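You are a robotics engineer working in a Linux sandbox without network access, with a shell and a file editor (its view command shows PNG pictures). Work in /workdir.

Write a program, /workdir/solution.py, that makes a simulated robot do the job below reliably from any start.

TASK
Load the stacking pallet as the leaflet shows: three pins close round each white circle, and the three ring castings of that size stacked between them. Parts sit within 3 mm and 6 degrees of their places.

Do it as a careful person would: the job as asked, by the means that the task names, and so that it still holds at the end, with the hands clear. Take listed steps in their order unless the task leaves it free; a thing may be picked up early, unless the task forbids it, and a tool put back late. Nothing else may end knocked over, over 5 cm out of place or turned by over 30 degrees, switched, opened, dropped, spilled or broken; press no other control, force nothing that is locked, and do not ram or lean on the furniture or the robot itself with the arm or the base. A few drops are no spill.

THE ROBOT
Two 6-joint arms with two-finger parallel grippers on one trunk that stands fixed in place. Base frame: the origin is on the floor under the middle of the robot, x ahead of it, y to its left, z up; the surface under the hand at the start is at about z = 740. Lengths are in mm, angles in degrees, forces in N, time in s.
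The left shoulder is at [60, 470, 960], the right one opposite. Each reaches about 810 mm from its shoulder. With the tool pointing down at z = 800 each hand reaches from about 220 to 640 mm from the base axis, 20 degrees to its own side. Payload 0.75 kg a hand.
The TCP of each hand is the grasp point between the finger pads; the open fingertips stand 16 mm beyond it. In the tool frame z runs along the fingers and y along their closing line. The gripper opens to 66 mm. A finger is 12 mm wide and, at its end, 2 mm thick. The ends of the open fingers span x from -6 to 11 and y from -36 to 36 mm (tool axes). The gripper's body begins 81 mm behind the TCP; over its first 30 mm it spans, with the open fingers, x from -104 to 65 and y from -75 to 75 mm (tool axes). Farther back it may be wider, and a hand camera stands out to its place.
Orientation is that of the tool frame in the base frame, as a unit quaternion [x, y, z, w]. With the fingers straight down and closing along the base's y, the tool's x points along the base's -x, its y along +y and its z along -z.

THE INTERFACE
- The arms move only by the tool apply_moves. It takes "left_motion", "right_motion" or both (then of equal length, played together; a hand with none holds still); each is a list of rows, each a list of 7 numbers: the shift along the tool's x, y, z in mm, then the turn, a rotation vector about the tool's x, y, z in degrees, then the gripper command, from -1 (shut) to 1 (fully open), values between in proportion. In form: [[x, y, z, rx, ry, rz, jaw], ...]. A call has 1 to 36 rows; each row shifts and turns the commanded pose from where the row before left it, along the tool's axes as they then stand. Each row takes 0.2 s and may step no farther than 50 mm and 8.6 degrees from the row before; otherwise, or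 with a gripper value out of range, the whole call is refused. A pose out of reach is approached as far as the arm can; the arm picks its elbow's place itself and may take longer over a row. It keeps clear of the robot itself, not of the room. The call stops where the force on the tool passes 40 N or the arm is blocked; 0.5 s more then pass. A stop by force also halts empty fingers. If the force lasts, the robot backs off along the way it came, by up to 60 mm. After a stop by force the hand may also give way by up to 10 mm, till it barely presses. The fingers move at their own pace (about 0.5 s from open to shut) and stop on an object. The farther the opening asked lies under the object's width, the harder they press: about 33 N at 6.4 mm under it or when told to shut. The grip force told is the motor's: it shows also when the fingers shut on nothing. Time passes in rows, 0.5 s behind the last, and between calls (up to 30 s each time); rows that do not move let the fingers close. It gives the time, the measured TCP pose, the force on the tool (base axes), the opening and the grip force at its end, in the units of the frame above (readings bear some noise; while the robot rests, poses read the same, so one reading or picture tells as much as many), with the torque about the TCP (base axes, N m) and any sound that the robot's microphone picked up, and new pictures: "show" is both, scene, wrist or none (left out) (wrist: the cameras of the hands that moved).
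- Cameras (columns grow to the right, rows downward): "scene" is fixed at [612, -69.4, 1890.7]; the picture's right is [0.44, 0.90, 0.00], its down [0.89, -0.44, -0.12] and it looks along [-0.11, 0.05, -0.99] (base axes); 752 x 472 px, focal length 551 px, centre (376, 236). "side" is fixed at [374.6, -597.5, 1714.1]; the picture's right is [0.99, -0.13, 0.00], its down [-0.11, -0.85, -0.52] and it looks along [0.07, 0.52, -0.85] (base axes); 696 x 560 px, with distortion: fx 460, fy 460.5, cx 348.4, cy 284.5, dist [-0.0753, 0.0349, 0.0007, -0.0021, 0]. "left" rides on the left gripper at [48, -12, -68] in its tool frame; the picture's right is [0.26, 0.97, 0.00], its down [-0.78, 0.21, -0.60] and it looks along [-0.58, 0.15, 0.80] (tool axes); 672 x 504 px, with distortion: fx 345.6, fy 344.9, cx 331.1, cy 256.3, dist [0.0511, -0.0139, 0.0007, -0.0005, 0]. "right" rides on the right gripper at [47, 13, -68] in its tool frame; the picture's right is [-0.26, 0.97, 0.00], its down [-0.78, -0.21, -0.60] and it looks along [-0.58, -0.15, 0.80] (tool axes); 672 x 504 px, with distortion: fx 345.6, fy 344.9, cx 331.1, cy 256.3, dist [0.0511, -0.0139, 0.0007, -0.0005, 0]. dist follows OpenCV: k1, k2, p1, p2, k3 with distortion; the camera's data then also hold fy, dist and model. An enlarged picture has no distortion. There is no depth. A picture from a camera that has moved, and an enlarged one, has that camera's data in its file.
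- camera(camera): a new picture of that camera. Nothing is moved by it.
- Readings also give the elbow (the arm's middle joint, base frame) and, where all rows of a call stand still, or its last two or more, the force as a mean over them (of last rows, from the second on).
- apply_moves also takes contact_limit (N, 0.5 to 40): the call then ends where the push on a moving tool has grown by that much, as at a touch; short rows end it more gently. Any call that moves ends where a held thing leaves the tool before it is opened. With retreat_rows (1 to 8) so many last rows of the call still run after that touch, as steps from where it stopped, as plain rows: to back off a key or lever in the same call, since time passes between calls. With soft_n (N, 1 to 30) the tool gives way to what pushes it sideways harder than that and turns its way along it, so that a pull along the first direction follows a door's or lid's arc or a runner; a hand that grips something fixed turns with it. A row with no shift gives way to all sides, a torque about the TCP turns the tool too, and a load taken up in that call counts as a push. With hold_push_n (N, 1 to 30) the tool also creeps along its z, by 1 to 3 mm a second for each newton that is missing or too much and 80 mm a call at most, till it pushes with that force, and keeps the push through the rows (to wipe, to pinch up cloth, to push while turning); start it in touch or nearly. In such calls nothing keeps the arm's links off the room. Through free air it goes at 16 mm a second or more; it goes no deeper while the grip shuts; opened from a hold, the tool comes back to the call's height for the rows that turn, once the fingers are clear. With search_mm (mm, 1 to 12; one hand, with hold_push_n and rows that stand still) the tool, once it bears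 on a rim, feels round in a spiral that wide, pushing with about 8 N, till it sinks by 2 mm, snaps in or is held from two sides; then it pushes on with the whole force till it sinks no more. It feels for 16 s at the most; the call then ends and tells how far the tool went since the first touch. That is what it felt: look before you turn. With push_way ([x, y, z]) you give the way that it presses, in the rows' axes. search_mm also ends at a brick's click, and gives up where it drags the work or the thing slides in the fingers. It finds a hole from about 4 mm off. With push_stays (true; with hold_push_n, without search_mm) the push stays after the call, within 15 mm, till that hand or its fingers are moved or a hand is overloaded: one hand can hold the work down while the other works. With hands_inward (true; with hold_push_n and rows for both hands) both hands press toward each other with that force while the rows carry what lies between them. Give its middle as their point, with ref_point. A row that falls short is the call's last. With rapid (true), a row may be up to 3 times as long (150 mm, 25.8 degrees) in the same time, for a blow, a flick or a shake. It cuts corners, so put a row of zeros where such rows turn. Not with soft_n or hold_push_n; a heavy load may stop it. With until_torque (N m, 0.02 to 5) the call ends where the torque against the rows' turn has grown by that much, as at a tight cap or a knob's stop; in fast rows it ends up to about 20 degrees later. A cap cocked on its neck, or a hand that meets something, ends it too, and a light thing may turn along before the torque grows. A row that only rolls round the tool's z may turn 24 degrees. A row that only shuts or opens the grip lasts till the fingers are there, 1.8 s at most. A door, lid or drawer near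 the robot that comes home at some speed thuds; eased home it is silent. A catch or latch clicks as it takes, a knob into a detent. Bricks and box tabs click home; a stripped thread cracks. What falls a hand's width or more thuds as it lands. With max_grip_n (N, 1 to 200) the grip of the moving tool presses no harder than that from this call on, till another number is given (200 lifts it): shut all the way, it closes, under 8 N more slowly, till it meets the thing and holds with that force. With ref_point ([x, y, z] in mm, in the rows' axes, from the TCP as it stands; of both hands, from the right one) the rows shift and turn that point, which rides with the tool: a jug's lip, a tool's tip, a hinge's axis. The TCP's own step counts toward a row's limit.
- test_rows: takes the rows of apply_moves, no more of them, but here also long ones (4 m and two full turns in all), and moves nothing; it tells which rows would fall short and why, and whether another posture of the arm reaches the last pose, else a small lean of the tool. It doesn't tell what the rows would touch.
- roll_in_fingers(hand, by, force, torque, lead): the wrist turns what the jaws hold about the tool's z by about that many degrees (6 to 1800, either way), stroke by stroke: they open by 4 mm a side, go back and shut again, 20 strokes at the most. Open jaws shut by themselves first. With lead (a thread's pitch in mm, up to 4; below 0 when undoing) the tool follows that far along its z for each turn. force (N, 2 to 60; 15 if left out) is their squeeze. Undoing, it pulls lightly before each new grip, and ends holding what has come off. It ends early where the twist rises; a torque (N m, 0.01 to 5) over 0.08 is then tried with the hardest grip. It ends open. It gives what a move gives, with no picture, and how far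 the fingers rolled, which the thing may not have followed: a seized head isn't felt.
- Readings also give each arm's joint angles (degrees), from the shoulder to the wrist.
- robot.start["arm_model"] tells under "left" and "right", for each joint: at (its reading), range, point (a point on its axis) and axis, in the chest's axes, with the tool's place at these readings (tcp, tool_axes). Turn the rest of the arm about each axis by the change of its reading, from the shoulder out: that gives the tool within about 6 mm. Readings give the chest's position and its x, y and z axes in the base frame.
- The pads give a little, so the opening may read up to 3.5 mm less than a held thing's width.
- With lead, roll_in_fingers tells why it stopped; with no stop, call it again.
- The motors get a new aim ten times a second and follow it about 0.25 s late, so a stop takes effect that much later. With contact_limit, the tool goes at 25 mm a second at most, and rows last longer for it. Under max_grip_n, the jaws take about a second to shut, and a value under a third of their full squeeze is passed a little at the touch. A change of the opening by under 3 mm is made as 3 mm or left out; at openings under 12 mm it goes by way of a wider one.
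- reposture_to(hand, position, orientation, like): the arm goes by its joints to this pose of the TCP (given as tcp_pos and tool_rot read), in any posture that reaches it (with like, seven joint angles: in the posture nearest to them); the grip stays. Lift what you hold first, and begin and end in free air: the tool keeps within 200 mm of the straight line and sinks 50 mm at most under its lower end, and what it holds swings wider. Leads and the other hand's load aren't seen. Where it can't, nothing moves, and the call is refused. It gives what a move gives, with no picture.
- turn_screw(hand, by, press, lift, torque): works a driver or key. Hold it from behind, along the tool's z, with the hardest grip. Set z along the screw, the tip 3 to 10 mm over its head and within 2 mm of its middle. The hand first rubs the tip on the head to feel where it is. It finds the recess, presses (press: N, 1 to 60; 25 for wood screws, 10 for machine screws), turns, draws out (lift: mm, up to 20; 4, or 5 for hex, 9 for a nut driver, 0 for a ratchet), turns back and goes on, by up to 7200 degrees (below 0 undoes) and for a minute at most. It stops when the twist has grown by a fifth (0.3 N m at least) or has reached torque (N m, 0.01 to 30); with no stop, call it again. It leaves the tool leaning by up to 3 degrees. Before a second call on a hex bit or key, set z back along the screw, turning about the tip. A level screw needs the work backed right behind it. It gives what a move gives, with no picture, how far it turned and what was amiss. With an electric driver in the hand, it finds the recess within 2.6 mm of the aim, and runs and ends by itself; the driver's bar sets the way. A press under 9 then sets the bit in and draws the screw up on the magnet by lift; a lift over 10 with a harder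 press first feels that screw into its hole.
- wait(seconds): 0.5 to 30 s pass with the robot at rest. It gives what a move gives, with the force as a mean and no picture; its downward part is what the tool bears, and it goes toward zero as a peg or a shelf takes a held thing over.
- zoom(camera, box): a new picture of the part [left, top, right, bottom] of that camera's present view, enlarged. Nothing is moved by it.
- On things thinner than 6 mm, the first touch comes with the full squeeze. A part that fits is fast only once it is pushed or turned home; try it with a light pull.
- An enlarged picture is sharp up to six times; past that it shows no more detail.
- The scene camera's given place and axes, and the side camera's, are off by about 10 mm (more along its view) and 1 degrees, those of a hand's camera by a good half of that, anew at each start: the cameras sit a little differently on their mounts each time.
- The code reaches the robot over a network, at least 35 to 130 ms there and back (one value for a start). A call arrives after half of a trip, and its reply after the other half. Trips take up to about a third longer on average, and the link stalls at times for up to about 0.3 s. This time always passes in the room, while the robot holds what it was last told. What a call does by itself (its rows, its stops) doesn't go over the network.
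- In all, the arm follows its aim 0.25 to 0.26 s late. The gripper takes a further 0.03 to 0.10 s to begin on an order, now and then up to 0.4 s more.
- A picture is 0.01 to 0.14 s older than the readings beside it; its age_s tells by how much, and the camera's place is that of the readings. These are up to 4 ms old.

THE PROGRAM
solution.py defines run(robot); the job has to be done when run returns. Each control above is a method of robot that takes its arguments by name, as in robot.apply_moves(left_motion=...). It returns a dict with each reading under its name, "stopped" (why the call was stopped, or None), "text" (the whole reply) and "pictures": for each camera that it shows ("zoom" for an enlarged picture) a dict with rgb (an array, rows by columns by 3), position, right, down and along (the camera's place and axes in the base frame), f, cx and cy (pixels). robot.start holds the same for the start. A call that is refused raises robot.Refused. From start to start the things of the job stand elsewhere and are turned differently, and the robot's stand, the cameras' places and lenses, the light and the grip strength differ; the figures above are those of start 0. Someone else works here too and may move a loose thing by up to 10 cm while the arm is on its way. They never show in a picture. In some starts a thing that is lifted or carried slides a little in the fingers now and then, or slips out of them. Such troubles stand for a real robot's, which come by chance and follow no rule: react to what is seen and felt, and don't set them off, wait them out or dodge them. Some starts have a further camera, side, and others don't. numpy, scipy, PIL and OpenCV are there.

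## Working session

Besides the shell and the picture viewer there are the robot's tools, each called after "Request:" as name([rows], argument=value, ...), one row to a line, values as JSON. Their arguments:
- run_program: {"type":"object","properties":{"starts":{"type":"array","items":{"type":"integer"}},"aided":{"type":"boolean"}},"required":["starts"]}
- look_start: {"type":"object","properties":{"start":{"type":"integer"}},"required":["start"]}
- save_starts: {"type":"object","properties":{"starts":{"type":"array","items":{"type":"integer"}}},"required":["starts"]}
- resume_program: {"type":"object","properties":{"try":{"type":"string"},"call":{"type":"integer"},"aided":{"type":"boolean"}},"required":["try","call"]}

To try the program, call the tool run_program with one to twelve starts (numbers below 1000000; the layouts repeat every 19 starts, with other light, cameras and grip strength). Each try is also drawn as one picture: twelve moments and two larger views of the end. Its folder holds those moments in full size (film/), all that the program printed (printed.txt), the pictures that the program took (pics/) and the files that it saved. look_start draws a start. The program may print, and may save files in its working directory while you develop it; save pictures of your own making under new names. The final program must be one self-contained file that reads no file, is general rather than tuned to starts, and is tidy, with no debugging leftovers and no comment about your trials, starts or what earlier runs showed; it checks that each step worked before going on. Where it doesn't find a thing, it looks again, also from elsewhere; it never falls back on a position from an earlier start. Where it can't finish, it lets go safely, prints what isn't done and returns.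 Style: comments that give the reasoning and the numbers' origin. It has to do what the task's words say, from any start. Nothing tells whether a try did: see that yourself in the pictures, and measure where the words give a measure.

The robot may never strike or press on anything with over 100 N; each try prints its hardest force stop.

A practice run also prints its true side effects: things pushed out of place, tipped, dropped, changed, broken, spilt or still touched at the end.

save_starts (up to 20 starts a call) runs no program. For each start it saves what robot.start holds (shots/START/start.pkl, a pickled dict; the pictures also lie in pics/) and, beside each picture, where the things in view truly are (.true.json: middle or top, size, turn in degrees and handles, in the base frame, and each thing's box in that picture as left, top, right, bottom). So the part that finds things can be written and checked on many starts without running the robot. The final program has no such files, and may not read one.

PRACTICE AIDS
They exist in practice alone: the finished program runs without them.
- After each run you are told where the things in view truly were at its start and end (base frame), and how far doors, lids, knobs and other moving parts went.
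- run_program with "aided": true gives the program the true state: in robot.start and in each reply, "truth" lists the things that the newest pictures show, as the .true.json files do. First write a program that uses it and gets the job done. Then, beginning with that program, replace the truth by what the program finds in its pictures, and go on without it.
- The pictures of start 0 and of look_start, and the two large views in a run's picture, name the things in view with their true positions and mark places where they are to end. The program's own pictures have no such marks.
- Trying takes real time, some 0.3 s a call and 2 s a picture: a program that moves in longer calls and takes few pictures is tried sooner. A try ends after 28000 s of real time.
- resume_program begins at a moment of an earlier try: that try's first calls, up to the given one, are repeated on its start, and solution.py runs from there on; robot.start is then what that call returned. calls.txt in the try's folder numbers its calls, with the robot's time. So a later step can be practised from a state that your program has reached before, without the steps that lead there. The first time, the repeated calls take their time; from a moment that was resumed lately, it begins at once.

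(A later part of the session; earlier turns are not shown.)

```bash
cd /workdir && cat arm.py plan.py devhook.py
```

```text
# ----------------------------------------------------------------------------
# An arm: soft joints with friction, and readings that are a little off.
# ----------------------------------------------------------------------------

class Trouble(Exception):
    """A step did not work; the message says what was seen or felt. lost_at: where a pin was last, if one has gone."""

    def __init__(self, message, lost_at=None):
        super().__init__(message)
        self.lost_at = lost_at


MAX_OPENING = 66.0
EMPTY_OPENING = 5.0  # the thinnest thing held, a small ring's wall, reads about 10
PARK_RADIUS, PARK_Z = 220.0, 1040.0
SAFE_Z = PINS_TOP_Z + 27  # with room for a held pin to slide, or a fallen one to stand on its spigot, and for the readings' error


def tool_axes(heading, tilt):
    """Fingers down, leaning `tilt` toward `heading`; the closing line stays level, the camera trails."""
    return rot(Z * heading) @ rot(Y * (np.pi - tilt))


def tilt_of(tool):
    return np.arctan2(-tool[2, 0], -tool[2, 2])


class Arm:
    def __init__(self, robot, name):
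        self.robot, self.name = robot, name
        model = robot.start["arm_model"][name]
        points = np.array(model["point"])
        self.shoulder = points[1] + robot.start["chest position"]
        self.outward = np.sign(self.shoulder[1])
        self.links = norm(np.diff([points[1], points[3], points[5], model["tcp"]], axis=0))
        self.hull = hull_of(hand_points(MAX_OPENING, -self.outward))
        self.take_readings(robot.start)
        # The shoulder's reading counts from the upper arm's main tube, not from the line to the elbow.
        self.shoulder_limit = np.radians(model["range"][1][1] - model["at"][1]) + self.joints(self.read)[1]

        self.jaw = MAX_OPENING
        self.part, self.hold = None, None  # the kind of part in the fingers, and the tool's pose in its frame
        self.leaflet = None
        self.eye = inv(Picture(robot.start["pictures"][name]).pose) @ self.read  # tool to camera

        # Rows are relative to the commanded pose, which isn't told, so it is tracked here.
        self.aim, self.in_step = None, False
        self.trim = np.zeros(6)  # what each joint's lead turned out to need beyond the expected
        self.side = np.zeros(6)  # which way each joint last moved, -1 to 1

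        # A Kalman filter learns from every picture how the true pose differs from the read one (see error_terms).
        sigma = np.r_[np.radians([2.5] * 6 + [1.5] * 4 + [2.0] * 3), np.diag(spread(1.0, 8.0)) ** 0.5,
                      np.diag(spread(0.7, 3.0)) ** 0.5, np.diag(spread(0.3, 1.0)) ** 0.5]
        self.error, self.error_covariance = np.zeros(len(sigma)), np.diag(sigma ** 2)
        self.last_seen = self.read

    def take_readings(self, reply):
        self.read = pose(Rotation.from_quat(reply[self.name + "_tool_rot"]).as_matrix(), reply[self.name + "_tcp_pos"])
        self.opening = reply[self.name + "_opening"]
        self.angles = reply[self.name + "_joint angles"]
        self.force = np.array(reply[self.name + "_contact_force"])  # DEV

    @property
    def load(self):
        return 0.0 if self.part is None else self.part.mass

    # -- Kinematics: waist, shoulder, elbow, and a wrist whose three axes meet.

    def joints(self, T):
        """The joint angles for a pose, or for an array of poses."""
        upper, fore, hand = self.links
        w = T[..., :3, 3] - T[..., :3, 2] * hand - self.shoulder
        d = np.minimum(norm(w), upper + fore - 0.01)
        line = np.arctan2(norm(w[..., :2]), w[..., 2])
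        a = line - np.arccos((upper ** 2 + d * d - fore ** 2) / (2 * upper * d))
        b = line + np.arccos((fore ** 2 + d * d - upper ** 2) / (2 * fore * d))
        waist = np.arctan2(w[..., 1], w[..., 0])
        side = np.stack([-np.sin(waist), np.cos(waist), 0 * waist], -1)
        along = np.stack([np.sin(b) * np.cos(waist), np.sin(b) * np.sin(waist), np.cos(b)], -1)
        R = np.stack([np.cross(side, along), side, along], -2) @ T[..., :3, :3]
        return np.stack([waist, a, b - a, np.arctan2(R[..., 1, 2], R[..., 0, 2]), np.arccos(np.clip(R[..., 2, 2], -1, 1)),
                         np.arctan2(R[..., 2, 1], -R[..., 2, 0])], -1)

    def chain(self, q):
        """The tool's pose, and the turn and shift (base axes, at the TCP) that each joint gives it."""
        T, axes, points = shift(self.shoulder), [], []
        for angle, axis, length in zip(q, (Z, Y, Y, Z, Y, Z), (0, *self.links[:2], 0, 0, self.links[2])):
            axes.append(T[:3, :3] @ axis)
            points.append(T[:3, 3])
            T = T @ pose(rot(axis * angle), 0) @ shift(Z * length)
        return T, np.vstack([np.transpose(axes), np.cross(axes, T[:3, 3] - np.array(points)).T])

    def strain(self, T):
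        """0 for an easy pose, 1 at the end of what the arm moves well in, 1.4 at the end of what it can do."""
        _, shoulder, elbow, forearm, wrist, hand = np.degrees(self.joints(T)).T
        return np.max([0 * elbow, (55 - elbow) / 30, 1 + (shoulder - np.degrees(self.shoulder_limit) + 4) / 10,
                       (elbow - 135) / 15, (40 - wrist) / 22, (wrist - 105) / 15, (abs(forearm) - 60) / 55,
                       (abs(hand) - 100) / 45, (300 - norm((T[..., :3, 3] - self.shoulder)[..., :2]).T) / 80], axis=0).T

    # -- Read and true poses

    def error_terms(self, T):
        """What may part the true pose from the read one, as columns of turn and shift at the TCP.

        An offset of each joint; the give of the pitch joints under the arm's weight and under a load;
        the place of the arm's base; that of the tool on the wrist; and a local remainder.
        """
        q = self.joints(T)
        J = self.chain(q)[1]
        upper, fore, hand = np.sin(q[1]), np.sin(q[1] + q[2]), np.hypot(T[0, 2], T[1, 2])
        weight = J[:, [1, 1, 2, 4]] * [upper, fore, fore, hand]
        load = J[:, [1, 2, 4]] * [upper + fore, fore, hand] * self.load / 2
        return np.hstack([J, weight, load, adjoint(shift(self.shoulder - T[:3, 3])), adjoint(pose(T[:3, :3], 0)), np.eye(6)])

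    def to_true(self, T):
        e = self.error_terms(T) @ self.error
        return pose(rot(e[:3]) @ T[:3, :3], T[:3, 3] + e[3:])

    def to_read(self, T):
        guess = T
        for _ in range(3):
            e = self.error_terms(guess) @ self.error
            guess = pose(rot(-e[:3]) @ T[:3, :3], T[:3, 3] - e[3:])
        return guess

    def rough_reads(self, tools):
        """As to_read for a smooth series of poses, from the errors at five of them."""
        marks = np.unique(np.linspace(0, len(tools) - 1, 5).astype(int))
        errors = np.array([self.error_terms(T) @ self.error for T in tools[marks]])
        e = np.column_stack([np.interp(np.arange(len(tools)), marks, column) for column in errors.T])
        reads = tools.copy()
        reads[:, :3, :3] = Rotation.from_rotvec(-e[:, :3]).as_matrix() @ tools[:, :3, :3]
        reads[:, :3, 3] -= e[:, 3:]
        return reads

    @property
    def tool(self):
        return self.to_true(self.read)

    @property
    def camera(self):
        return self.tool @ inv(self.eye)

    def doubt(self, part):
        """How unsure the camera's pose is, as the covariance of the part's pose in its own frame."""
        # The remainder drifts as the arm moves: about 1 mm and 0.3 degrees over a hand's width.
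        moved = difference(self.last_seen, self.read)
        way = min(norm(moved[3:]) / 100 + norm(moved[:3]) / 0.5, 3.0)
        self.error_covariance[-6:, -6:] += spread(0.3, 1.0) * (way + 0.02)
        self.last_seen = self.read
        H = self.error_terms(self.read)
        return carried(inv(part) @ shift(self.tool[:3, 3]), H @ self.error_covariance @ H.T)

    def learn(self, part, fit, part_doubt=0.0):
        """Take in that the part, whose pose is known to within part_doubt, was seen at fit.pose."""
        seen, expected = part @ inv(fit.pose) @ self.eye, self.tool
        surprise = np.r_[rotvec(seen[:3, :3] @ expected[:3, :3].T), seen[:3, 3] - expected[:3, 3]]
        # The readings' own steps are 0.1 degrees and 0.1 mm.
        noise = carried(shift(-expected[:3, 3]) @ part, fit.covariance + part_doubt) + spread(0.1, 0.15)
        H, P = self.error_terms(self.read), self.error_covariance
        gain = P @ H.T @ np.linalg.inv(H @ P @ H.T + noise)
        self.error, self.error_covariance = self.error + gain @ surprise, P - gain @ H @ P

    def bearing(self, point):
        return np.arctan2(*(point - self.shoulder)[1::-1])

    def overview(self, point, heading, tilt):
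        """A pose from which the camera has some 70 mm round a point in view, clear of the fingers.

        For a far point the hand stays back: in a stretched arm the joints' friction reads as a great force.
        """
        T = pose(tool_axes(heading, tilt), point) @ shift(-Z * 160)
        poses = [shift(-around(back, np.degrees(self.bearing(point)))) @ T for back in range(0, 121, 20)]
        return min(poses, key=lambda U: max(self.strain(self.to_read(U)), 0.8))

    def look(self):
        pic = Picture(self.robot.camera(camera=self.name)["pictures"][self.name])
        # The pads give, so round a part the fingers stand a little wider than they read.
        hide_fingers(pic, self.eye, self.opening + 2 * (self.part is not None))
        return pic

    # -- Moving

    def lead(self, q):
        """By how much the command must differ from the joints' place, for weight and for friction (measured).

        The friction is taken at three quarters of its size: falling short is soon mended, overshooting swings on.
        """
        upper, fore, hand = np.sin(q[1]), np.sin(q[1] + q[2]), np.sin(q[1] + q[2] + q[4])
        own = np.array([0, 0.5 + 1.1 * upper, 0.55 * fore, 0, 0, 0])
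        extra = np.array([0, 0.64 * (upper + fore) + 0.42 * hand, 0.74 * fore + 0.5 * hand, 0, 3.0 * hand, 0])
        friction = np.array([0.22, 0.33 + 0.33 * abs(upper), 0.27, 0.08, 0.0, 0.1])
        return np.radians(friction * self.side - own - extra * self.load) + self.trim

    def send(self, rows):
        """Play rows; False if the call was cut short."""
        command = 2 * self.jaw / MAX_OPENING - 1
        for k in range(0, len(rows), 36):
            try:
                reply = self.robot.apply_moves(**{self.name + "_motion": [[*map(float, row), command] for row in rows[k:k + 36]]})
                self.take_readings(reply)
                cut = reply["stopped"] or "short" in reply["text"]
                self.reply = reply  # DEV
                if cut: print("CUT", self.name, str(reply["stopped"])[:90], [l for l in reply["text"].split("\n") if "short" in l], self.opening, self.read[:3, 3])  # DEV
            except self.robot.Refused:
                cut = True
                print("REFUSED")  # DEV
            empty = self.part is not None and self.opening < EMPTY_OPENING
            if cut or empty:
                self.aim, self.in_step = None, False
            if empty:
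                lost, self.part = self.part, None
                raise Trouble("the %s slipped out of the %s hand" % (lost.name, self.name), self.tool[:3, 3] if lost is PIN else None)
            if cut:
                return False
        return True

    def take_command(self):
        """Give an absolute command, a little above where the tool is; after it the commanded pose is known."""
        q = self.joints(shift(Z * 3) @ self.read)
        self.trim = np.zeros(6)
        self.aim = self.chain(q + self.lead(q))[0]
        try:
            self.take_readings(self.robot.reposture_to(hand=self.name, position=self.aim[:3, 3].tolist(), like=list(self.angles),
                                                       orientation=Rotation.from_matrix(self.aim[:3, :3]).as_quat().tolist()))
        except self.robot.Refused as e:
            print("REFUSED", e)  # DEV
            # The estimate will do until the next travel.
            return
        self.in_step = True
        self.retrim()

    def retrim(self):
        q = self.joints(self.read)
        self.trim = self.trim + wrap(self.joints(self.aim) - q) - self.lead(q)

    def follow(self, path, free=True):
        """Lead the tool through these read poses, one a row.

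        free: nothing is touched at the end, so what is missing there belongs to the next move's lead.
        """
        before = self.joints(self.read)
        if self.aim is None:
            # After a stop the command is set back to about where the tool is.
            self.aim = self.chain(before + self.lead(before))[0]
        rows = []
        if self.strain(np.array(path)).max() > 1.4: print("STRAIN", self.name, self.strain(np.array(path)).max(), np.degrees(self.joints(path[self.strain(np.array(path)).argmax()])), path[-1][:3, 3])  # DEV
        for T in path:
            q = self.joints(T)
            self.side = np.clip(self.side + wrap(q - before) / np.radians(0.15), -1, 1)
            before, aim = q, self.chain(q + self.lead(q))[0]
            whole = difference(self.aim, aim)
            for left in range(int(max(norm(whole[3:]) / 49, np.degrees(norm(whole[:3])) / 8.3)) + 1, 0, -1):
                # Tiny rows drift; in whole tenths the robot plays exactly what is tracked here.
                step = difference(self.aim, aim) / left
                rows.append(np.round(np.r_[step[3:], np.degrees(step[:3])], 1))
                self.aim = self.aim @ pose(rot(np.radians(rows[-1][3:])), rows[-1][:3])
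        if not self.send(rows + [np.zeros(6)]):
            raise Trouble("the %s arm was stopped on its way" % self.name)
        if free:
            self.retrim()

    def line(self, T, speed=15.0, free=True):
        """Straight to a true pose, at about `speed` mm a row, easing out so that the joints don't coast on."""
        start, goal = self.read, self.to_read(T)
        step = difference(start, goal)
        n = int(max(norm(step[3:]), norm(step[:3]) * 300) / speed * 1.3) + 1
        self.follow([start @ twist(step * np.sin(np.pi / 2 * k / n)) for k in range(1, n + 1)], free)

    def offset(self, T, point):
        """How far a point of the tool is from where it would be at T (base axes)."""
        return apply(self.tool, point) - apply(T, point)

    def settle(self, T, point, within, speed, tries=4):
        """Go to a true pose in free air and correct until the point is `within` mm of its place across."""
        for _ in range(tries):
            self.line(T, speed)
            d = self.offset(T, point)
            if norm(d[:2]) < within and abs(d[2]) < 3 and norm(difference(self.tool, T)[:3]) < np.radians(1.2):
                break

    def touch_down(self, T):
        """Lower the tool to a true pose, and on until it rests on something: trailing by 5 mm, it presses with about 2 N."""
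        for depth in (6, 10, 14, 18):
            self.line(shift(-Z * depth) @ T, 4, free=False)
            print("  touch", depth, self.offset(T, GRIP_POINT))  # DEV
            if self.offset(T, GRIP_POINT)[2] + depth > 5:
                break

    def grip(self, opening):
        self.jaw = opening
        self.send([np.zeros(6)])

    def let_go(self, opening):
        """Open the fingers. In the same row the command drops what bore the load and pressed on the part, or the hand would spring."""
        self.part, self.jaw, self.side = None, opening, np.zeros(6)
        self.follow([self.read], free=False)

    def outer_points(self, T):
        """The corners of the hand and of what it holds, for a pose or an array of poses."""
        points = self.hull if self.part is None else np.vstack([self.hull, apply(inv(self.hold), self.part.hull)])
        return points @ T[..., :3, :3].swapaxes(-1, -2) + T[..., None, :3, 3]

    def lowest(self, T):
        return self.outer_points(T)[:, 2].min()

    def into_leaflet(self, T):
        """How far the hand would have to draw back to keep 20 mm from the leaflet."""
        if self.leaflet is None:
            return np.zeros(T.shape[:-2])
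        x, y, z = np.moveaxis(apply(inv(self.leaflet), self.outer_points(T)), -1, 0)
        return np.max(x + 20 - z / np.tan(LEAFLET_SLOPE) - 3 * np.maximum(abs(y) - LEAFLET_HALF - 20, 0), axis=-1, initial=0)

    def raised(self, T):
        return shift(Z * max(SAFE_Z - self.lowest(T), 0)) @ T

    def backed(self, T):
        """Leaning 30 degrees at most and drawn back along the fingers to above the pins: the camera has the place in view."""
        T = T @ pose(rot(Y * (tilt_of(T) - np.clip(tilt_of(T), -np.pi / 6, np.pi / 6))), 0)
        return T @ shift(Z * max(SAFE_Z - self.lowest(T), 0) / T[2, 2])

    def travel(self, T):
        """To a true pose: straight up to above the pins, over by the joints, and straight down."""
        if not self.in_step:
            if self.lowest(self.tool) < SAFE_Z - 10:
                self.line(self.raised(self.tool))
            self.take_command()
        corners = [self.read] + [self.to_read(U) for U in (self.raised(self.tool), self.raised(T), T)]
        floor = min(self.lowest(corners[1]), self.lowest(corners[2]))
        path = []
        for leg, (A, B) in enumerate(zip(corners, corners[1:])):
            a, b, step = self.joints(A), self.joints(B), difference(A, B)
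            rows = max(norm(step[3:]) / 30, np.degrees(np.abs(b - a).max()) / 5)
            n = int(rows * 1.3) + 2 if rows > 0.05 else 0
            for share in (1 - np.cos(np.pi * np.arange(1, n + 1) / max(n, 1))) / 2:
                if leg == 1:
                    U = self.chain(a + (b - a) * share)[0]
                    U = shift(Z * max(floor - self.lowest(U), 0)) @ U
                    path.append(shift(-X * min(self.into_leaflet(U), norm(step[3:]) * min(share, 1 - share))) @ U)
                else:
                    path.append(A @ twist(step * share))
        if path:
            self.follow(path)

    def park(self):
        """Folded and swung 60 degrees outward: clear of the other arm, and of the scene camera's view of the mat."""
        bearing = self.outward * 60
        place = self.shoulder * [1, 1, 0] + around(PARK_RADIUS, bearing) + Z * PARK_Z
        if norm(self.read[:3, 3] - place) > 30:
            self.travel(self.to_true(pose(tool_axes(np.radians(bearing), 0), place)))


# ----------------------------------------------------------------------------
# Planning: which arm, leaning how far and which way, has room and reach.
# ----------------------------------------------------------------------------

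PICK_GAP = 19.0  # the fingers stand this much wider than what they are to take
LYING_GAP = 11.0  # a pin that lies may be close to a wall
RELEASE_GAP = 8.0  # they open by this much to let go; there is little room between the pins
TILTS = np.radians(np.r_[0:24:6, 24:49:3])  # at 52 degrees the hand's camera would be as low as the fingertips
FINGER_CORNER = np.array([8.8, 0.0, 16.0])  # the lowest corner of leaning fingers (tool frame)


def pin_hold(tilt, depth):
    """The tool's pose in a pin's frame, with the pads' middle this far below the top."""
    R = tool_axes(0, tilt)
    return pose(R, [0, 0, -depth] - R @ GRIP_POINT)


class Part:
    """A pin (size None) or a ring (size 0 to 2).

    holds: the ways to hold it while it is upright, each as the tool's pose in its frame and a cost (see best_stance).
    """

    def __init__(self, name, size, radius, height):
        self.name, self.size, self.radius, self.height = name, size, radius, height
        self.bore = 0.0 if size is None else BORE_R[size]
        self.mass = 7.2e-6 * np.pi * (radius ** 2 - self.bore ** 2) * height  # kg, of iron
        rim = around(radius, np.arange(16) * 22.5)
        self.hull = np.vstack([rim, rim - Z * height])
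        # Convex pieces that cover the part with a millimetre to spare, and leave a ring's bore open.
        self.pieces = [self.hull * [1.15, 1.15, 1]] if size is None else [
            np.vstack([around(r, [a, a + 20]) - Z * z for r in (self.bore - 1, radius + 1.5) for z in (0, height)]) for a in range(0, 360, 20)]
        self.holds = []
        for tilt in TILTS:
            R, cost = tool_axes(0, tilt), 1.5 * (1 - np.cos(tilt))  # other things alike, an upright hand is better
            if size is None:
                # On the straight part of the shank; the deeper hold leaves more of it should the pin slide.
                self.holds += [(pin_hold(tilt, 26), cost), (pin_hold(tilt, 20), cost + 0.7)]
                continue
            # By the wall, the fingertips level with the underside. A leaning finger crosses the bore on a
            # slant, so it goes in ahead of the middle; leaning too far, it no longer lies flat on the wall.
            if height * np.tan(tilt + 0.2) < self.bore:
                for side in (1, -1):
                    corner = [8 * np.tan(tilt) - 5 * np.cos(2 * tilt), side * (radius + self.bore) / 2, 0.5 - height]
                    self.holds.append((pose(R, corner - R @ FINGER_CORNER), cost))
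            # Across the outside, if the fingers open that far: this reaches farthest, the more so with the very tips.
            if 2 * radius < MAX_OPENING - 5 and tilt > np.radians(25):
                self.holds += [(pose(R, [x, 0, 0.5 - height] - R @ FINGER_CORNER), cost + extra) for x, extra in ((-1, 1), (-10, 4))]

    def by_wall(self, hold):
        return self.bore > 0 and abs(hold[1, 3]) > self.bore / 2

    def opening(self, hold, gap=0.0):
        """The fingers' opening round the part, held so, with this gap."""
        return min((self.radius - self.bore if self.by_wall(hold) else 2 * self.radius) + gap, MAX_OPENING)


PIN = Part("pin", None, PIN_R, PIN_LENGTH)
RINGS = [Part(name + " ring", size, RING_R[size], RING_H) for size, name in enumerate(("large", "medium", "small"))]

# A pin that lies is taken from above, so at about 90 degrees to its axis, with the hand's camera over its spigot
# (angles above 0) or over its top. The nearer to its top and to 45 degrees, the easier it is to stand it up.
LYING_HOLDS = [(pin_hold(np.radians(side * angle), depth), 0.0) for side in (1, -1)
               for depth, angles in ((20, range(42, 133, 6)), (33, range(54, 133, 12)), (46, range(54, 133, 12))) for angle in angles]


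def box_points(xs, ys, zs, step=7.0):
    lines = [np.linspace(a, b, int(abs(b - a) / step) + 2) for a, b in (xs, ys, zs)]
    grid = np.stack(np.meshgrid(*lines, indexing="ij"), -1)
    shell = np.ones(grid.shape[:3], bool)
    shell[1:-1, 1:-1, 1:-1] = False
    return grid[shell]


@lru_cache(maxsize=None)
def hand_points(opening, camera_side):
    """Points on the gripper's surface (tool frame): fingers, their carriages, rail, housing and camera."""
    parts = [box_points((-35, 40), (-75, 75), (-111, -75)), box_points((-104, -35), (-30, 30), (-150, -81), 10.0),
             box_points((38, 68), (-2 * camera_side, 27 * camera_side), (-111, -61), 5.0)]
    for side in (1, -1):
        parts.append(box_points((-27, 33), (side * opening / 2, side * (opening / 2 + 28)), (-81, -50)))
        for z in np.arange(16, -50, -3.0):
            a, b, d, c = finger_shape(opening, side, [z])
            parts += [np.linspace(p, q, int(norm(q - p) / 3) + 1, endpoint=False) for p, q in ((a, b), (b, c), (c, d), (d, a))]
    return np.vstack(parts)


class Ground:
    """Maps (1 mm cells) of the height that the hand must stay above, with all things grown by each margin."""
    MARGINS = (1.5, 3.5, 9.0)
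    CORNER, SHAPE = np.array([100, -760]), (850, 1520)

    def __init__(self, slabs, pins, rings):
        """slabs: corners of flat tops. pins: middles of tops. rings: (part, middle of the top)."""
        maps = []
        for margin in self.MARGINS:
            heights = np.full(self.SHAPE, TABLE_Z, np.float32)
            things = [(corners[0, 2], corners, 0, 0) for corners in slabs]
            things += [(p[2] + margin - 2, p, PIN_R + margin, -1) for p in pins]
            things += [(p[2], p, (part.radius + part.bore) / 2, part.radius - part.bore + 2 * margin)
                       for part, p in rings]
            for top, place, radius, width in sorted(things, key=lambda thing: thing[0]):
                cells = np.round((place[..., :2] - self.CORNER)[..., ::-1] * 16).astype(np.int32)
                if radius:
                    cv2.circle(heights, cells.tolist(), round(radius * 16), float(top), round(width), shift=4)
                else:
                    cv2.fillConvexPoly(heights, cells, float(top), shift=4)
                    cv2.polylines(heights, [cells], True, float(top), round(2 * margin), shift=4)
            maps.append(heights)
        self.heights = np.stack(maps, -1)

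    def is_free(self, xy, radius):
        cells = np.round(xy + np.vstack([around(r, np.arange(0, 360, 10)) for r in np.arange(radius, 0, -8)])[:, :2] - self.CORNER).astype(int)
        return self.heights[cells[:, 0], cells[:, 1], -1].max() <= TABLE_Z

    def shortfall(self, tools, points):
        """For each tool pose (they differ in heading only) and each margin, by how much the hand is too low."""
        i, j = np.maximum(tools[0, :2, 3] - self.CORNER - 200, 0).astype(int)
        points = points[apply(tools[0], points)[:, 2] < self.heights[i:i + 400:4, j:j + 400:4, -1].max()]
        at = points @ tools[:, :3, :3].transpose(0, 2, 1) + tools[:, None, :3, 3]
        cells = np.clip(np.round(at[..., :2] - self.CORNER).astype(int), 0, np.subtract(self.SHAPE, 1))
        return np.max(self.heights[cells[..., 0], cells[..., 1]] - at[..., 2:], axis=1, initial=0)


Stance = namedtuple("Stance", "cost place drop")

TURNS = np.radians(np.arange(-120, 121, 4))  # of the hand's heading from the arm's
TURN_POSES = np.array([flat_pose(0, 0, 0, turn) for turn in TURNS])


def best_stance(arm, ground, hold, place, openings, may_drop, most_strain, setbacks):
    """How the arm best has a part, held so, at this place: its pose, or its point if it may be turned about the vertical.

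    may_drop: how far above the place the hand may have to stop for want of room.
    setbacks: how often this step has gone wrong; each time other arms, places, leans and headings are favoured.
    """
    turns, places = np.zeros(1), place[None]
    if place.ndim == 1:
        turns, places = TURNS, flat_pose(*place, arm.bearing(place)) @ TURN_POSES
    tools = places @ hold
    reads, tool = arm.rough_reads(tools), tools[0]
    strain = np.max([arm.strain(reads @ inv(tool) @ T) for T in (tool, arm.raised(tool), arm.backed(tool))], axis=0)
    easy = np.flatnonzero(strain < most_strain)
    easy = easy[arm.into_leaflet(tools[easy]) == 0]
    if len(easy) == 0:
        return Stance(np.inf, None, 0.0)
    low = ground.shortfall(tools[easy], np.vstack([hand_points(opening, -arm.outward) for opening in openings]))
    drop = np.minimum(low[:, 1], may_drop)
    low = np.clip(low - drop[:, None], 0, 10)
    # Counted alike: an arm at half its strain, a margin of 3.5 mm not kept, and a fall of 4 mm.
    cost = 4 * strain[easy] ** 2 + low @ [0, 0.1, 0.04] + drop / 4 + 0.1 * turns[easy] ** 2
    cost += min(setbacks, 3) * 0.3 * (1 + np.sin(2.4 * setbacks + arm.outward + places[0, 1, 3] / 40 + 5 * tilt_of(hold) + 3 * turns[easy]))
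    cost[low[:, 0] > 0] = np.inf
    best = cost.argmin()
    return Stance(cost[best], places[easy[best]], drop[best])


import pickle, time
np.set_printoptions(precision=1, suppress=True, linewidth=200)
LOG = []
def note(tag, arm=None, pic=None, **kw):
    if arm is not None:
        kw.update(arm=arm.name, read=arm.read, tool=arm.tool, eye=arm.eye, opening=arm.opening)
    if pic is not None:
        kw.update(key=pic.key, last=getattr(pic, 'last', None))
    LOG.append(dict(tag=tag, **kw))
    pickle.dump(LOG, open('log.pkl', 'wb'))
_init = Picture.__init__
def _init2(self, data):
    _init(self, data); self.key = int(np.asarray(data['rgb'])[::7, ::7].astype(np.int64).sum())
Picture.__init__ = _init2
TRUTH = [None]
DROPS = {'pin': 0, 'ring': 0}
def dev_start(robot):
    global RNG
    RNG = np.random.default_rng(int(robot.start["left_tcp_pos"][0] * 10))
    cam = robot.camera
    def camera(**kw):
        r = cam(**kw); TRUTH[0] = r.get("truth"); return r
    try: robot.camera = camera
    except Exception as e: print("no hook", e)
def dev_truth(job, arm):
    if TRUTH[0] is not None:
        arm.look()
        near = sorted(TRUTH[0], key=lambda t: norm(np.array(t["centre"]) - arm.tool[:3, 3]))[:1]
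        dprint("  TRUE", [(t["name"], t["centre"], t.get("tilt")) for t in near], apply(arm.tool @ inv(arm.hold), PIN_MIDDLE))
COUNT = {"pin": 0, "ring": 0}
def dev_drop(job, arm):
    kind = "pin" if arm.part is PIN else "ring"
    if COUNT[kind] >= DROPS[kind] or RNG.random() > 0.5 or abs(tilt_of(arm.hold)) > 0.85: return
    COUNT[kind] += 1
    up = RNG.uniform(0, 50); side = RNG.uniform(0, 120) if up > 15 else 0
    arm.line(arm.raised(shift(Z * up) @ arm.tool) if side else shift(Z * up) @ arm.tool, 15)
    way = job.bench.pallet[:3, 3] - arm.tool[:3, 3]; way[2] = 0
    if side: arm.line(shift(side * way / norm(way)) @ arm.tool, 15)
    print("FAKE DROP", arm.part.name, arm.tool[:3, 3])
    part, arm.part = arm.part, None
    arm.grip(arm.opening + 8); arm.part = part; arm.grip(0)

import builtins
def dprint(*a, **k):
    with open('dev.txt', 'a') as f: builtins.print(*a, file=f, **k)
    if str(a[0]).split()[0:1] in (['CUT'], ['STRAIN'], ['RETRY'], ['NOT'], ['END'], ['FAKE'], ['GUESS'], ['REFUSED'], ['unload'], ['RECENTRE']): builtins.print(*a, **k)
def print(*a, **k):
    with open('dev.txt', 'a') as f: builtins.print(*a, file=f, **k)
    builtins.print(*a, **k)
```

```bash
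cd /workdir && cat vis.py | head -420
```

```text
import copy
from collections import namedtuple
from contextlib import suppress
from functools import lru_cache
from itertools import chain, product

import cv2
import numpy as np
from scipy.spatial import ConvexHull
from scipy.spatial.transform import Rotation

# ----------------------------------------------------------------------------
# Geometry. Lengths are mm, poses are 4 x 4 matrices.
# ----------------------------------------------------------------------------

X, Y, Z = np.eye(3)


def rot(vector):
    return cv2.Rodrigues(np.asarray(vector, float))[0]


def rotvec(matrix):
    return Rotation.from_matrix(matrix).as_rotvec()


def pose(R, p):
    T = np.eye(4)
    T[:3, :3], T[:3, 3] = R, p
    return T


def shift(p):
    return pose(np.eye(3), p)


def flat_pose(x, y, z, yaw=0.0):
    return pose(rot(Z * yaw), [x, y, z])


def twist(x):
    return pose(rot(x[:3]), x[3:])


def inv(T):
    return pose(T[:3, :3].T, -T[:3, :3].T @ T[:3, 3])


def apply(T, points):
    return np.asarray(points, float) @ T[:3, :3].T + T[:3, 3]


def norm(v):
    return np.linalg.norm(v, axis=-1)


def wrap(angle):
    return (angle + np.pi) % (2 * np.pi) - np.pi


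def turn_onto(a, b):
    """The smallest rotation that takes unit vector a to unit vector b."""
    axis = np.cross(a, b)
    return rot(axis / max(norm(axis), 1e-12) * np.arctan2(norm(axis), a @ b))


def difference(A, B):
    """The small turn and shift, in A's frame, that lead from pose A to pose B."""
    D = inv(A) @ B
    return np.r_[rotvec(D[:3, :3]), D[:3, 3]]


def adjoint(T):
    """Carries a small turn and shift from the frame T into the frame that T is given in."""
    R, p = T[:3, :3], T[:3, 3]
    return np.block([[R, np.zeros((3, 3))], [np.cross(p, R.T).T, R]])


def spread(degrees, mm):
    """A pose's covariance from its standard errors, one for all axes or one for each."""
    return np.diag(np.r_[np.radians(degrees) * np.ones(3), mm * np.ones(3)] ** 2)


def carried(T, covariance):
    return adjoint(T) @ covariance @ adjoint(T).T


def hull_of(points):
    return points[ConvexHull(points).vertices]


def around(radius, degrees):
    a = np.radians(np.asarray(degrees, float))
    return np.stack([radius * np.cos(a), radius * np.sin(a), 0 * a], -1)


# ----------------------------------------------------------------------------
# The parts' shapes, measured in enlarged pictures. Every part's frame has its
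# origin in the middle of its top face, with z up.
# ----------------------------------------------------------------------------

TABLE_Z = 740.0

RING_R = (42.0, 36.0, 30.0)  # large, medium, small: circles 1, 2, 3
BORE_R = (27.9, 22.9, 17.9)
RING_H, TOP_CHAMFER, FOOT_CHAMFER = 16.0, 1.05, 1.35

# Pallet: y runs from circle 3 to circle 1. Six holes lie round each circle; the
# three close ones take the pins and leave a ring 1.2 mm of play.
PALLET_H = 24.0
PALLET_BOX = np.array([[-76.0, -174.3], [76.0, 186.2]])
CIRCLES = np.array([[0.0, 118.0, 0.0], [0.0, 0.0, 0.0], [0.0, -109.0, 0.0]])
PIN_HOLES = np.array([c + around(r + 8.2, [0, 120, -120]) for c, r in zip(CIRCLES, RING_R)])
SPARE_HOLES = np.array([c + around(r + 17.2, [180, 60, -60]) for c, r in zip(CIRCLES, RING_R)])
HOLES = np.concatenate([PIN_HOLES.reshape(-1, 3), SPARE_HOLES.reshape(-1, 3)])
HOLE_R = 6.15  # outer edge of the chamfer
LINE_WIDTH = 2.5  # the white circle; its outer edge is the ring's

# The leaflet is A3 and leans back on a stand.
LEAFLET_HALF, LEAFLET_SLOPE = 212.0, np.radians(60)

# The block that holds the pins in a 3 x 3 grid.
BLOCK_HALF, BLOCK_H = 62.0, 22.0
BLOCK_BOX = np.outer([-1, 1], [BLOCK_HALF] * 2)
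BLOCK_HOLES = np.array([[x, y, 0.0] for x in (-44, 0, 44) for y in (-44, 0, 44)])

PIN_R, PIN_LENGTH, PIN_ABOVE = 7.0, 71.0, 55.0  # PIN_ABOVE: what stands out of a hole
PIN_TOP_R, PIN_CONE, SPIGOT_R, SPIGOT_LENGTH = 3.85, 8.0, 5.0, PIN_LENGTH - PIN_ABOVE
PINS_TOP_Z = TABLE_Z + PALLET_H + PIN_ABOVE

# Three straight edges that outline a finger for the hand's camera: tool frame,
# with y counted from the gripping face.
FINGER_EDGES = np.array([[[8.82, 1.81, 16], [16.15, 17.26, -20]],
                         [[-0.97, 0.0, 16], [8.82, 0.0, 16]],
                         [[-13.82, 3.44, -20], [-0.97, 0.0, 16]]])


# ----------------------------------------------------------------------------
# Pictures, and laying a part's outline over one.
# ----------------------------------------------------------------------------

class Picture:
    def __init__(self, data):
        rgb = cv2.GaussianBlur(np.asarray(data["rgb"], np.float32), (0, 0), 0.7)
        self.rgb = rgb
        # Logarithms and ratios, so that shade and exposure matter little.
        self.light = np.log(rgb.mean(2) + 10)
        self.green = np.log(rgb[..., 1] + 10) - np.log(rgb[..., 0] + 10)
        self.blue = np.log(rgb[..., 2] + 10) - self.light
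        self.size = np.array(self.light.shape[::-1])
        self.f = np.array([data["f"], data.get("fy", data["f"])], float)
        self.c = np.array([data["cx"], data["cy"]], float) - 0.5
        self.dist = np.array(data.get("dist", np.zeros(5)), float)
        axes = np.column_stack([data["right"], data["down"], data["along"]])
        self.pose = pose(Rotation.from_matrix(axes).as_matrix(), data["position"])
        self.free = np.ones(self.light.shape, np.uint8)  # 0 where something is known to be in the way

    def copy(self):
        twin = copy.copy(self)
        twin.free = self.free.copy()
        return twin

    def project(self, points):
        depth = np.maximum(points[..., 2], 1e-3)
        x, y = np.clip(points[..., 0] / depth, -3, 3), np.clip(points[..., 1] / depth, -3, 3)
        k1, k2, p1, p2 = self.dist[:4]
        r2 = np.minimum(x * x + y * y, 2.0)
        k = 1 + k1 * r2 + k2 * r2 * r2
        u = x * k + 2 * p1 * x * y + p2 * (r2 + 2 * x * x)
        v = y * k + 2 * p2 * x * y + p1 * (r2 + 2 * y * y)
        return np.where(points[..., 2:] > 1, np.stack([u, v], -1) * self.f + self.c, -999.0)

    def rays(self, pixels):
        K = np.array([[self.f[0], 0, self.c[0]], [0, self.f[1], self.c[1]], [0, 0, 1]])
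        xy = cv2.undistortPoints(np.asarray(pixels, float).reshape(-1, 1, 2), K, self.dist)[:, 0]
        rays = np.column_stack([xy, np.ones(len(xy))])
        return rays / norm(rays)[:, None]

    def visible(self, pixels, margin=3):
        inside = np.all((pixels >= margin) & (pixels <= self.size - 1 - margin), axis=-1)
        at = np.clip(np.round(pixels), 0, self.size - 1).astype(int)
        return inside & (self.free[at[..., 1], at[..., 0]] > 0)

    def hide(self, points, grow=4):
        """Rule out what the hull of these points (camera frame) covers."""
        points = points[points[:, 2] > 5]
        if len(points) > 2:
            hull = cv2.convexHull(np.round(self.project(points)).astype(np.int32))
            cv2.fillConvexPoly(self.free, hull, 0)
            cv2.polylines(self.free, [hull], True, 0, 2 * grow)

    def sample(self, image, pixels):
        pixels = pixels.astype(np.float32)
        return cv2.remap(image, pixels[..., 0], pixels[..., 1], cv2.INTER_LINEAR, borderMode=cv2.BORDER_REPLICATE)

    def plan_view(self, T, xs, ys):
        """The pixels that show a grid on the plane z = 0 of the frame T (to camera), and which are seen."""
        grid = np.stack([*np.meshgrid(xs, ys, indexing="ij"), np.zeros((len(xs), len(ys)))], -1)
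        pixels = self.project(apply(T, grid))
        return pixels, self.visible(pixels, 1)


# An outline is three arrays: points, the direction out of the part at each, and the direction along the edge.

def circle_outline(centre, radius, n):
    degrees = (np.arange(n) + 0.5) * 360 / n
    return np.asarray(centre) + around(radius, degrees), around(1, degrees), around(1, degrees + 90)


def line_outline(a, b, out, n):
    a, b = np.asarray(a, float), np.asarray(b, float)
    points = a + np.outer((np.arange(n) + 1) / (n + 1), b - a)
    return points, np.tile(np.asarray(out, float), (n, 1)), np.tile((b - a) / norm(b - a), (n, 1))


def corners_of(box):
    (x0, y0), (x1, y1) = box
    return np.array([[x0, y0, 0], [x1, y0, 0], [x1, y1, 0], [x0, y1, 0]], float)


def slab_outline(box, height, eye_point):
    """A slab's edges against the mat as seen from this point: the foot of a side that shows, else its top."""
    lines, corners = [], corners_of(box)
    for a, b in zip(corners, np.roll(corners, -1, 0)):
        along = (b - a) / norm(b - a)
        out = np.cross(along, Z)
        shows = (eye_point - a) @ out / eye_point[2]
        down = Z * height * (shows > 0)
        # Of a side that shows as a strip under 12 pixels wide, the top may be taken for the foot. The corners are cut off.
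        if not 0.03 < shows < 0.27:
            lines.append(line_outline(a + 5 * along - down, b - 5 * along - down, out, int(norm(b - a) / 4)))
    return join(lines)


def join(parts):
    return [np.concatenate(x) for x in zip(*parts)]


def select(outline, keep):
    return [x[keep] for x in outline]


def outline_pixels(pic, T, outline):
    """Where the outline lies in the picture, its outward normals there, and the pixels per mm across it."""
    points, out, along = outline
    uv = pic.project(apply(T, points))
    t = pic.project(apply(T, points + 0.1 * along)) - uv
    normals = np.stack([t[:, 1], -t[:, 0]], 1) / np.maximum(norm(t), 1e-9)[:, None]
    per_mm = np.sum((pic.project(apply(T, points + 0.1 * out)) - uv) * normals, 1) * 10
    return uv, normals * np.where(per_mm < 0, -1, 1)[:, None], np.abs(per_mm)


def search_across(pic, T, outline, reach, response, least, weight=1.0):
    """Look up to `reach` pixels to both sides of each point for the peak of response(read, per_mm).

    read(image, d) gives the image d pixels outward of every place looked at.
    Returns the points, the pixels found, the normals and weights (0: nothing found).
    """
    uv, normals, per_mm = outline_pixels(pic, T, outline)
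    if len(uv) == 0:
        return outline[0], uv, normals, np.zeros(0)
    offsets = np.arange(-reach, reach + 0.1, 0.5)

    def read(image, d):
        return pic.sample(image, uv[:, None] + normals[:, None] * (offsets + d)[..., None])

    values = response(read, per_mm[:, None])
    values = values * pic.visible(uv[:, None] + normals[:, None] * offsets[:, None])
    k = np.clip(values.argmax(1), 1, len(offsets) - 2)
    a, b, c = (values[np.arange(len(k)), k + j] for j in (-1, 0, 1))
    at = offsets[k] + 0.5 * np.clip(0.5 * (a - c) / np.minimum(a - 2 * b + c, -1e-9), -0.5, 0.5)
    found = (b >= np.maximum(a, c)) & (b > least) & (a != 0) & (c != 0) & pic.visible(uv)
    return outline[0], uv + normals * at[:, None], normals, found * weight


def rise(image):
    """The response to an edge where the image is higher outside the part."""
    return lambda read, per_mm: read(image, 1.0) - read(image, -1.0)


def any_edge(pic):
    """The response to an edge of either sign, in brightness or in colour."""
    def response(read, per_mm):
        steps = [weight * rise(image)(read, per_mm) for image, weight in ((pic.light, 1), (pic.green, 1.5), (pic.blue, 1.5))]
        return np.sqrt(np.sum(np.square(steps), 0))
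    return response


def grey_edge(pic):
    """The response to an edge with the green mat or a buff board outside of it and grey metal inside."""
    return lambda read, per_mm: np.maximum(rise(pic.green)(read, per_mm), -1.5 * rise(pic.blue)(read, per_mm))


def solve_pose(pic, T, matches, prior, doubt, scale, rounds=4):
    """The pose (part to camera) that lays points on their pixels, held toward `prior`.

    doubt: covariance of the prior (three angles, three lengths, in the part's frame).
    Misses beyond `scale` pixels count little. Returns the pose, each point's miss and the pose's covariance.
    """
    points, found, normals, weight = matches
    stiffness = np.linalg.inv(doubt)

    def misses(U):
        return np.sum((pic.project(apply(U, points)) - found) * normals, 1)

    for _ in range(rounds):
        r = misses(T)
        J = np.column_stack([(misses(T @ twist(s)) - r) / s.sum() for s in np.diag([1e-4] * 3 + [1e-2] * 3)])
        w = weight / (1 + (r / scale) ** 2) ** 2
        covariance = np.linalg.inv(J.T @ (J * w[:, None]) + stiffness)
        T = T @ twist(-covariance @ (J.T @ (w * r) + stiffness @ difference(prior, T)))
    return T, misses(T), covariance


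def likeliest(pic, T, outline, moves, response, full):
    """Of the poses T @ move, the one that lays most of the outline on edges; `full` is a clear edge's response."""
    normals, per_mm = outline_pixels(pic, T, outline)[1:]
    poses = T @ moves
    uv = pic.project(outline[0] @ poses[:, :3, :3].transpose(0, 2, 1) + poses[:, None, :3, 3])
    values = response(lambda image, d: pic.sample(image, uv + 2 * d * normals), per_mm)
    return poses[np.argmax(np.sum(np.clip(values, 0, full) * pic.visible(uv), 1))]


Fit = namedtuple("Fit", "pose hits share covariance")


def fit_outline(pic, T, search, prior, doubt, reaches):
    """Search and solve in turns with a shrinking reach; count the points in sight that end on an edge."""
    for reach in reaches:
        matches = search(T, reach)
        T, r, covariance = solve_pose(pic, T, matches, prior, doubt, reach / 3)
    pic.last = (T, matches, r)  # DEV
    hits = int(np.sum((matches[3] > 0) & (np.abs(r) < 1.2)))
    return Fit(T, hits, hits / max(pic.visible(pic.project(apply(T, matches[0]))).sum(), 1), covariance)


# ----------------------------------------------------------------------------
# The fingers
# ----------------------------------------------------------------------------

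def finger_outline(opening):
    lines = []
    for side in (1, -1):
        for edge, out, n in zip(FINGER_EDGES, (Y + Z, -Y, -Y), (16, 6, 16)):
            a, b = (edge + Y * opening / 2) * [1, side, 1]
            lines.append(line_outline(a, b, out * [1, side, 1], n))
    return join(lines)


def find_fingers(pic, opening, given):
    """Where the tool truly is for the hand's camera, from the black fingers' outline."""
    outline = finger_outline(opening)
    normals = outline_pixels(pic, given, outline)[1]
    # The mount is off by some 4 mm, and by more along the view: search four times as far.
    grid = np.stack(np.meshgrid(np.arange(-16, 16.1), np.arange(-16, 16.1), np.arange(-26, 26.1, 2)), -1).reshape(-1, 3)
    uv = pic.project(apply(given, outline[0])[None] + grid[:, None])
    step = pic.sample(pic.light, uv + 4 * normals) - pic.sample(pic.light, uv - 4 * normals)
    score = np.clip(step, -0.2, 0.5).sum(1)
    T = shift(grid[score >= score.max() - 0.5].mean(0)) @ given
    gray = np.exp(pic.light)
    return fit_outline(pic, T, lambda T, reach: search_across(pic, T, outline, reach, rise(gray), 8.0),
                       given, carried(inv(given), spread(0.7, 10.0)), (12, 6, 3))


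def finger_shape(opening, side, heights=(16, -20, -45)):
    """Corners of a finger's cross-sections (tool frame). It is a wedge that stops growing 61 mm from its end."""
    corners = []
    for z in heights:
        run = min(16 - z, 61) / 36
        for x in (8.8 + 7.4 * run, -1.0 - 12.9 * run):
            corners += [[x, side * (opening / 2 + y), z] for y in (3.0 * run, min(1.8 + 15.5 * run, 27))]
    return np.array(corners)


def hide_fingers(pic, eye, opening, sides=(1, -1)):
    for side in sides:
        pic.hide(apply(eye, finger_shape(opening, side)))
        pic.hide(apply(eye, [[x, side * (opening / 2 + y), z] for x in (-25, 28) for y in (3, 28) for z in (-42, -55)]))


# ----------------------------------------------------------------------------
# The pallet
# ----------------------------------------------------------------------------

def best_placing(image, stamps):
    """Slide each stamp (odd size) over the image: (score, row, column, stamp number) of the best fit."""
    best = (-np.inf,)
    for n, stamp in enumerate(stamps):
        score = cv2.filter2D(image, -1, stamp.astype(np.float32), borderType=cv2.BORDER_CONSTANT)
        i, j = np.unravel_index(score.argmax(), score.shape)
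        best = max(best, (score[i, j], i, j, n))
    return best


def find_pallet(pic, camera):
    """The pallet's pose from a far view, by the pattern of its dark holes; None if it isn't seen."""
    step, z = 2.0, TABLE_Z + PALLET_H
    xs, ys = np.arange(230, 850, step), np.arange(-560, 560, step)
    pixels, seen = pic.plan_view(inv(camera) @ shift(Z * z), xs, ys)
    light = pic.sample(pic.light, pixels)
    filled = cv2.morphologyEx(light, cv2.MORPH_CLOSE, cv2.getStructuringElement(cv2.MORPH_ELLIPSE, (9, 9)))
    dark = np.clip(cv2.GaussianBlur(filled - light, (0, 0), 1.5), 0, 0.45) / 0.45 * seen
    n = 95  # cells: room for the hole farthest from the middle
    dark = np.pad(dark, n).astype(np.float32)
    best = (0,)
    for yaw in np.radians(np.arange(-180, 180, 1.5)):
        cells = np.round(apply(flat_pose(0, 0, 0, yaw), HOLES)[:, :2] / step).astype(int) + n
        score = sum(dark[i:i + len(xs), j:j + len(ys)] for i, j in cells)
        # Of placings that score alike, take the one amid them.
        i, j = np.unravel_index(cv2.GaussianBlur(score, (0, 0), 1.0).argmax(), score.shape)
        best = max(best, (score[i - 1:i + 2, j - 1:j + 2].sum() / 9, xs[i], ys[j], yaw))
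    return flat_pose(best[1], best[2], z, best[3]) if best[0] > 0.55 * len(HOLES) else None


def dark_spots(pic):
    """Middles and lengths (pixels) of the dark ellipses in a picture."""
    half = cv2.resize(pic.light, None, fx=0.5, fy=0.5, interpolation=cv2.INTER_AREA)
    filled = cv2.morphologyEx(half, cv2.MORPH_CLOSE, cv2.getStructuringElement(cv2.MORPH_ELLIPSE, (31, 31)))
    depth = cv2.resize(filled, tuple(pic.size)) - pic.light
    spots = []
```

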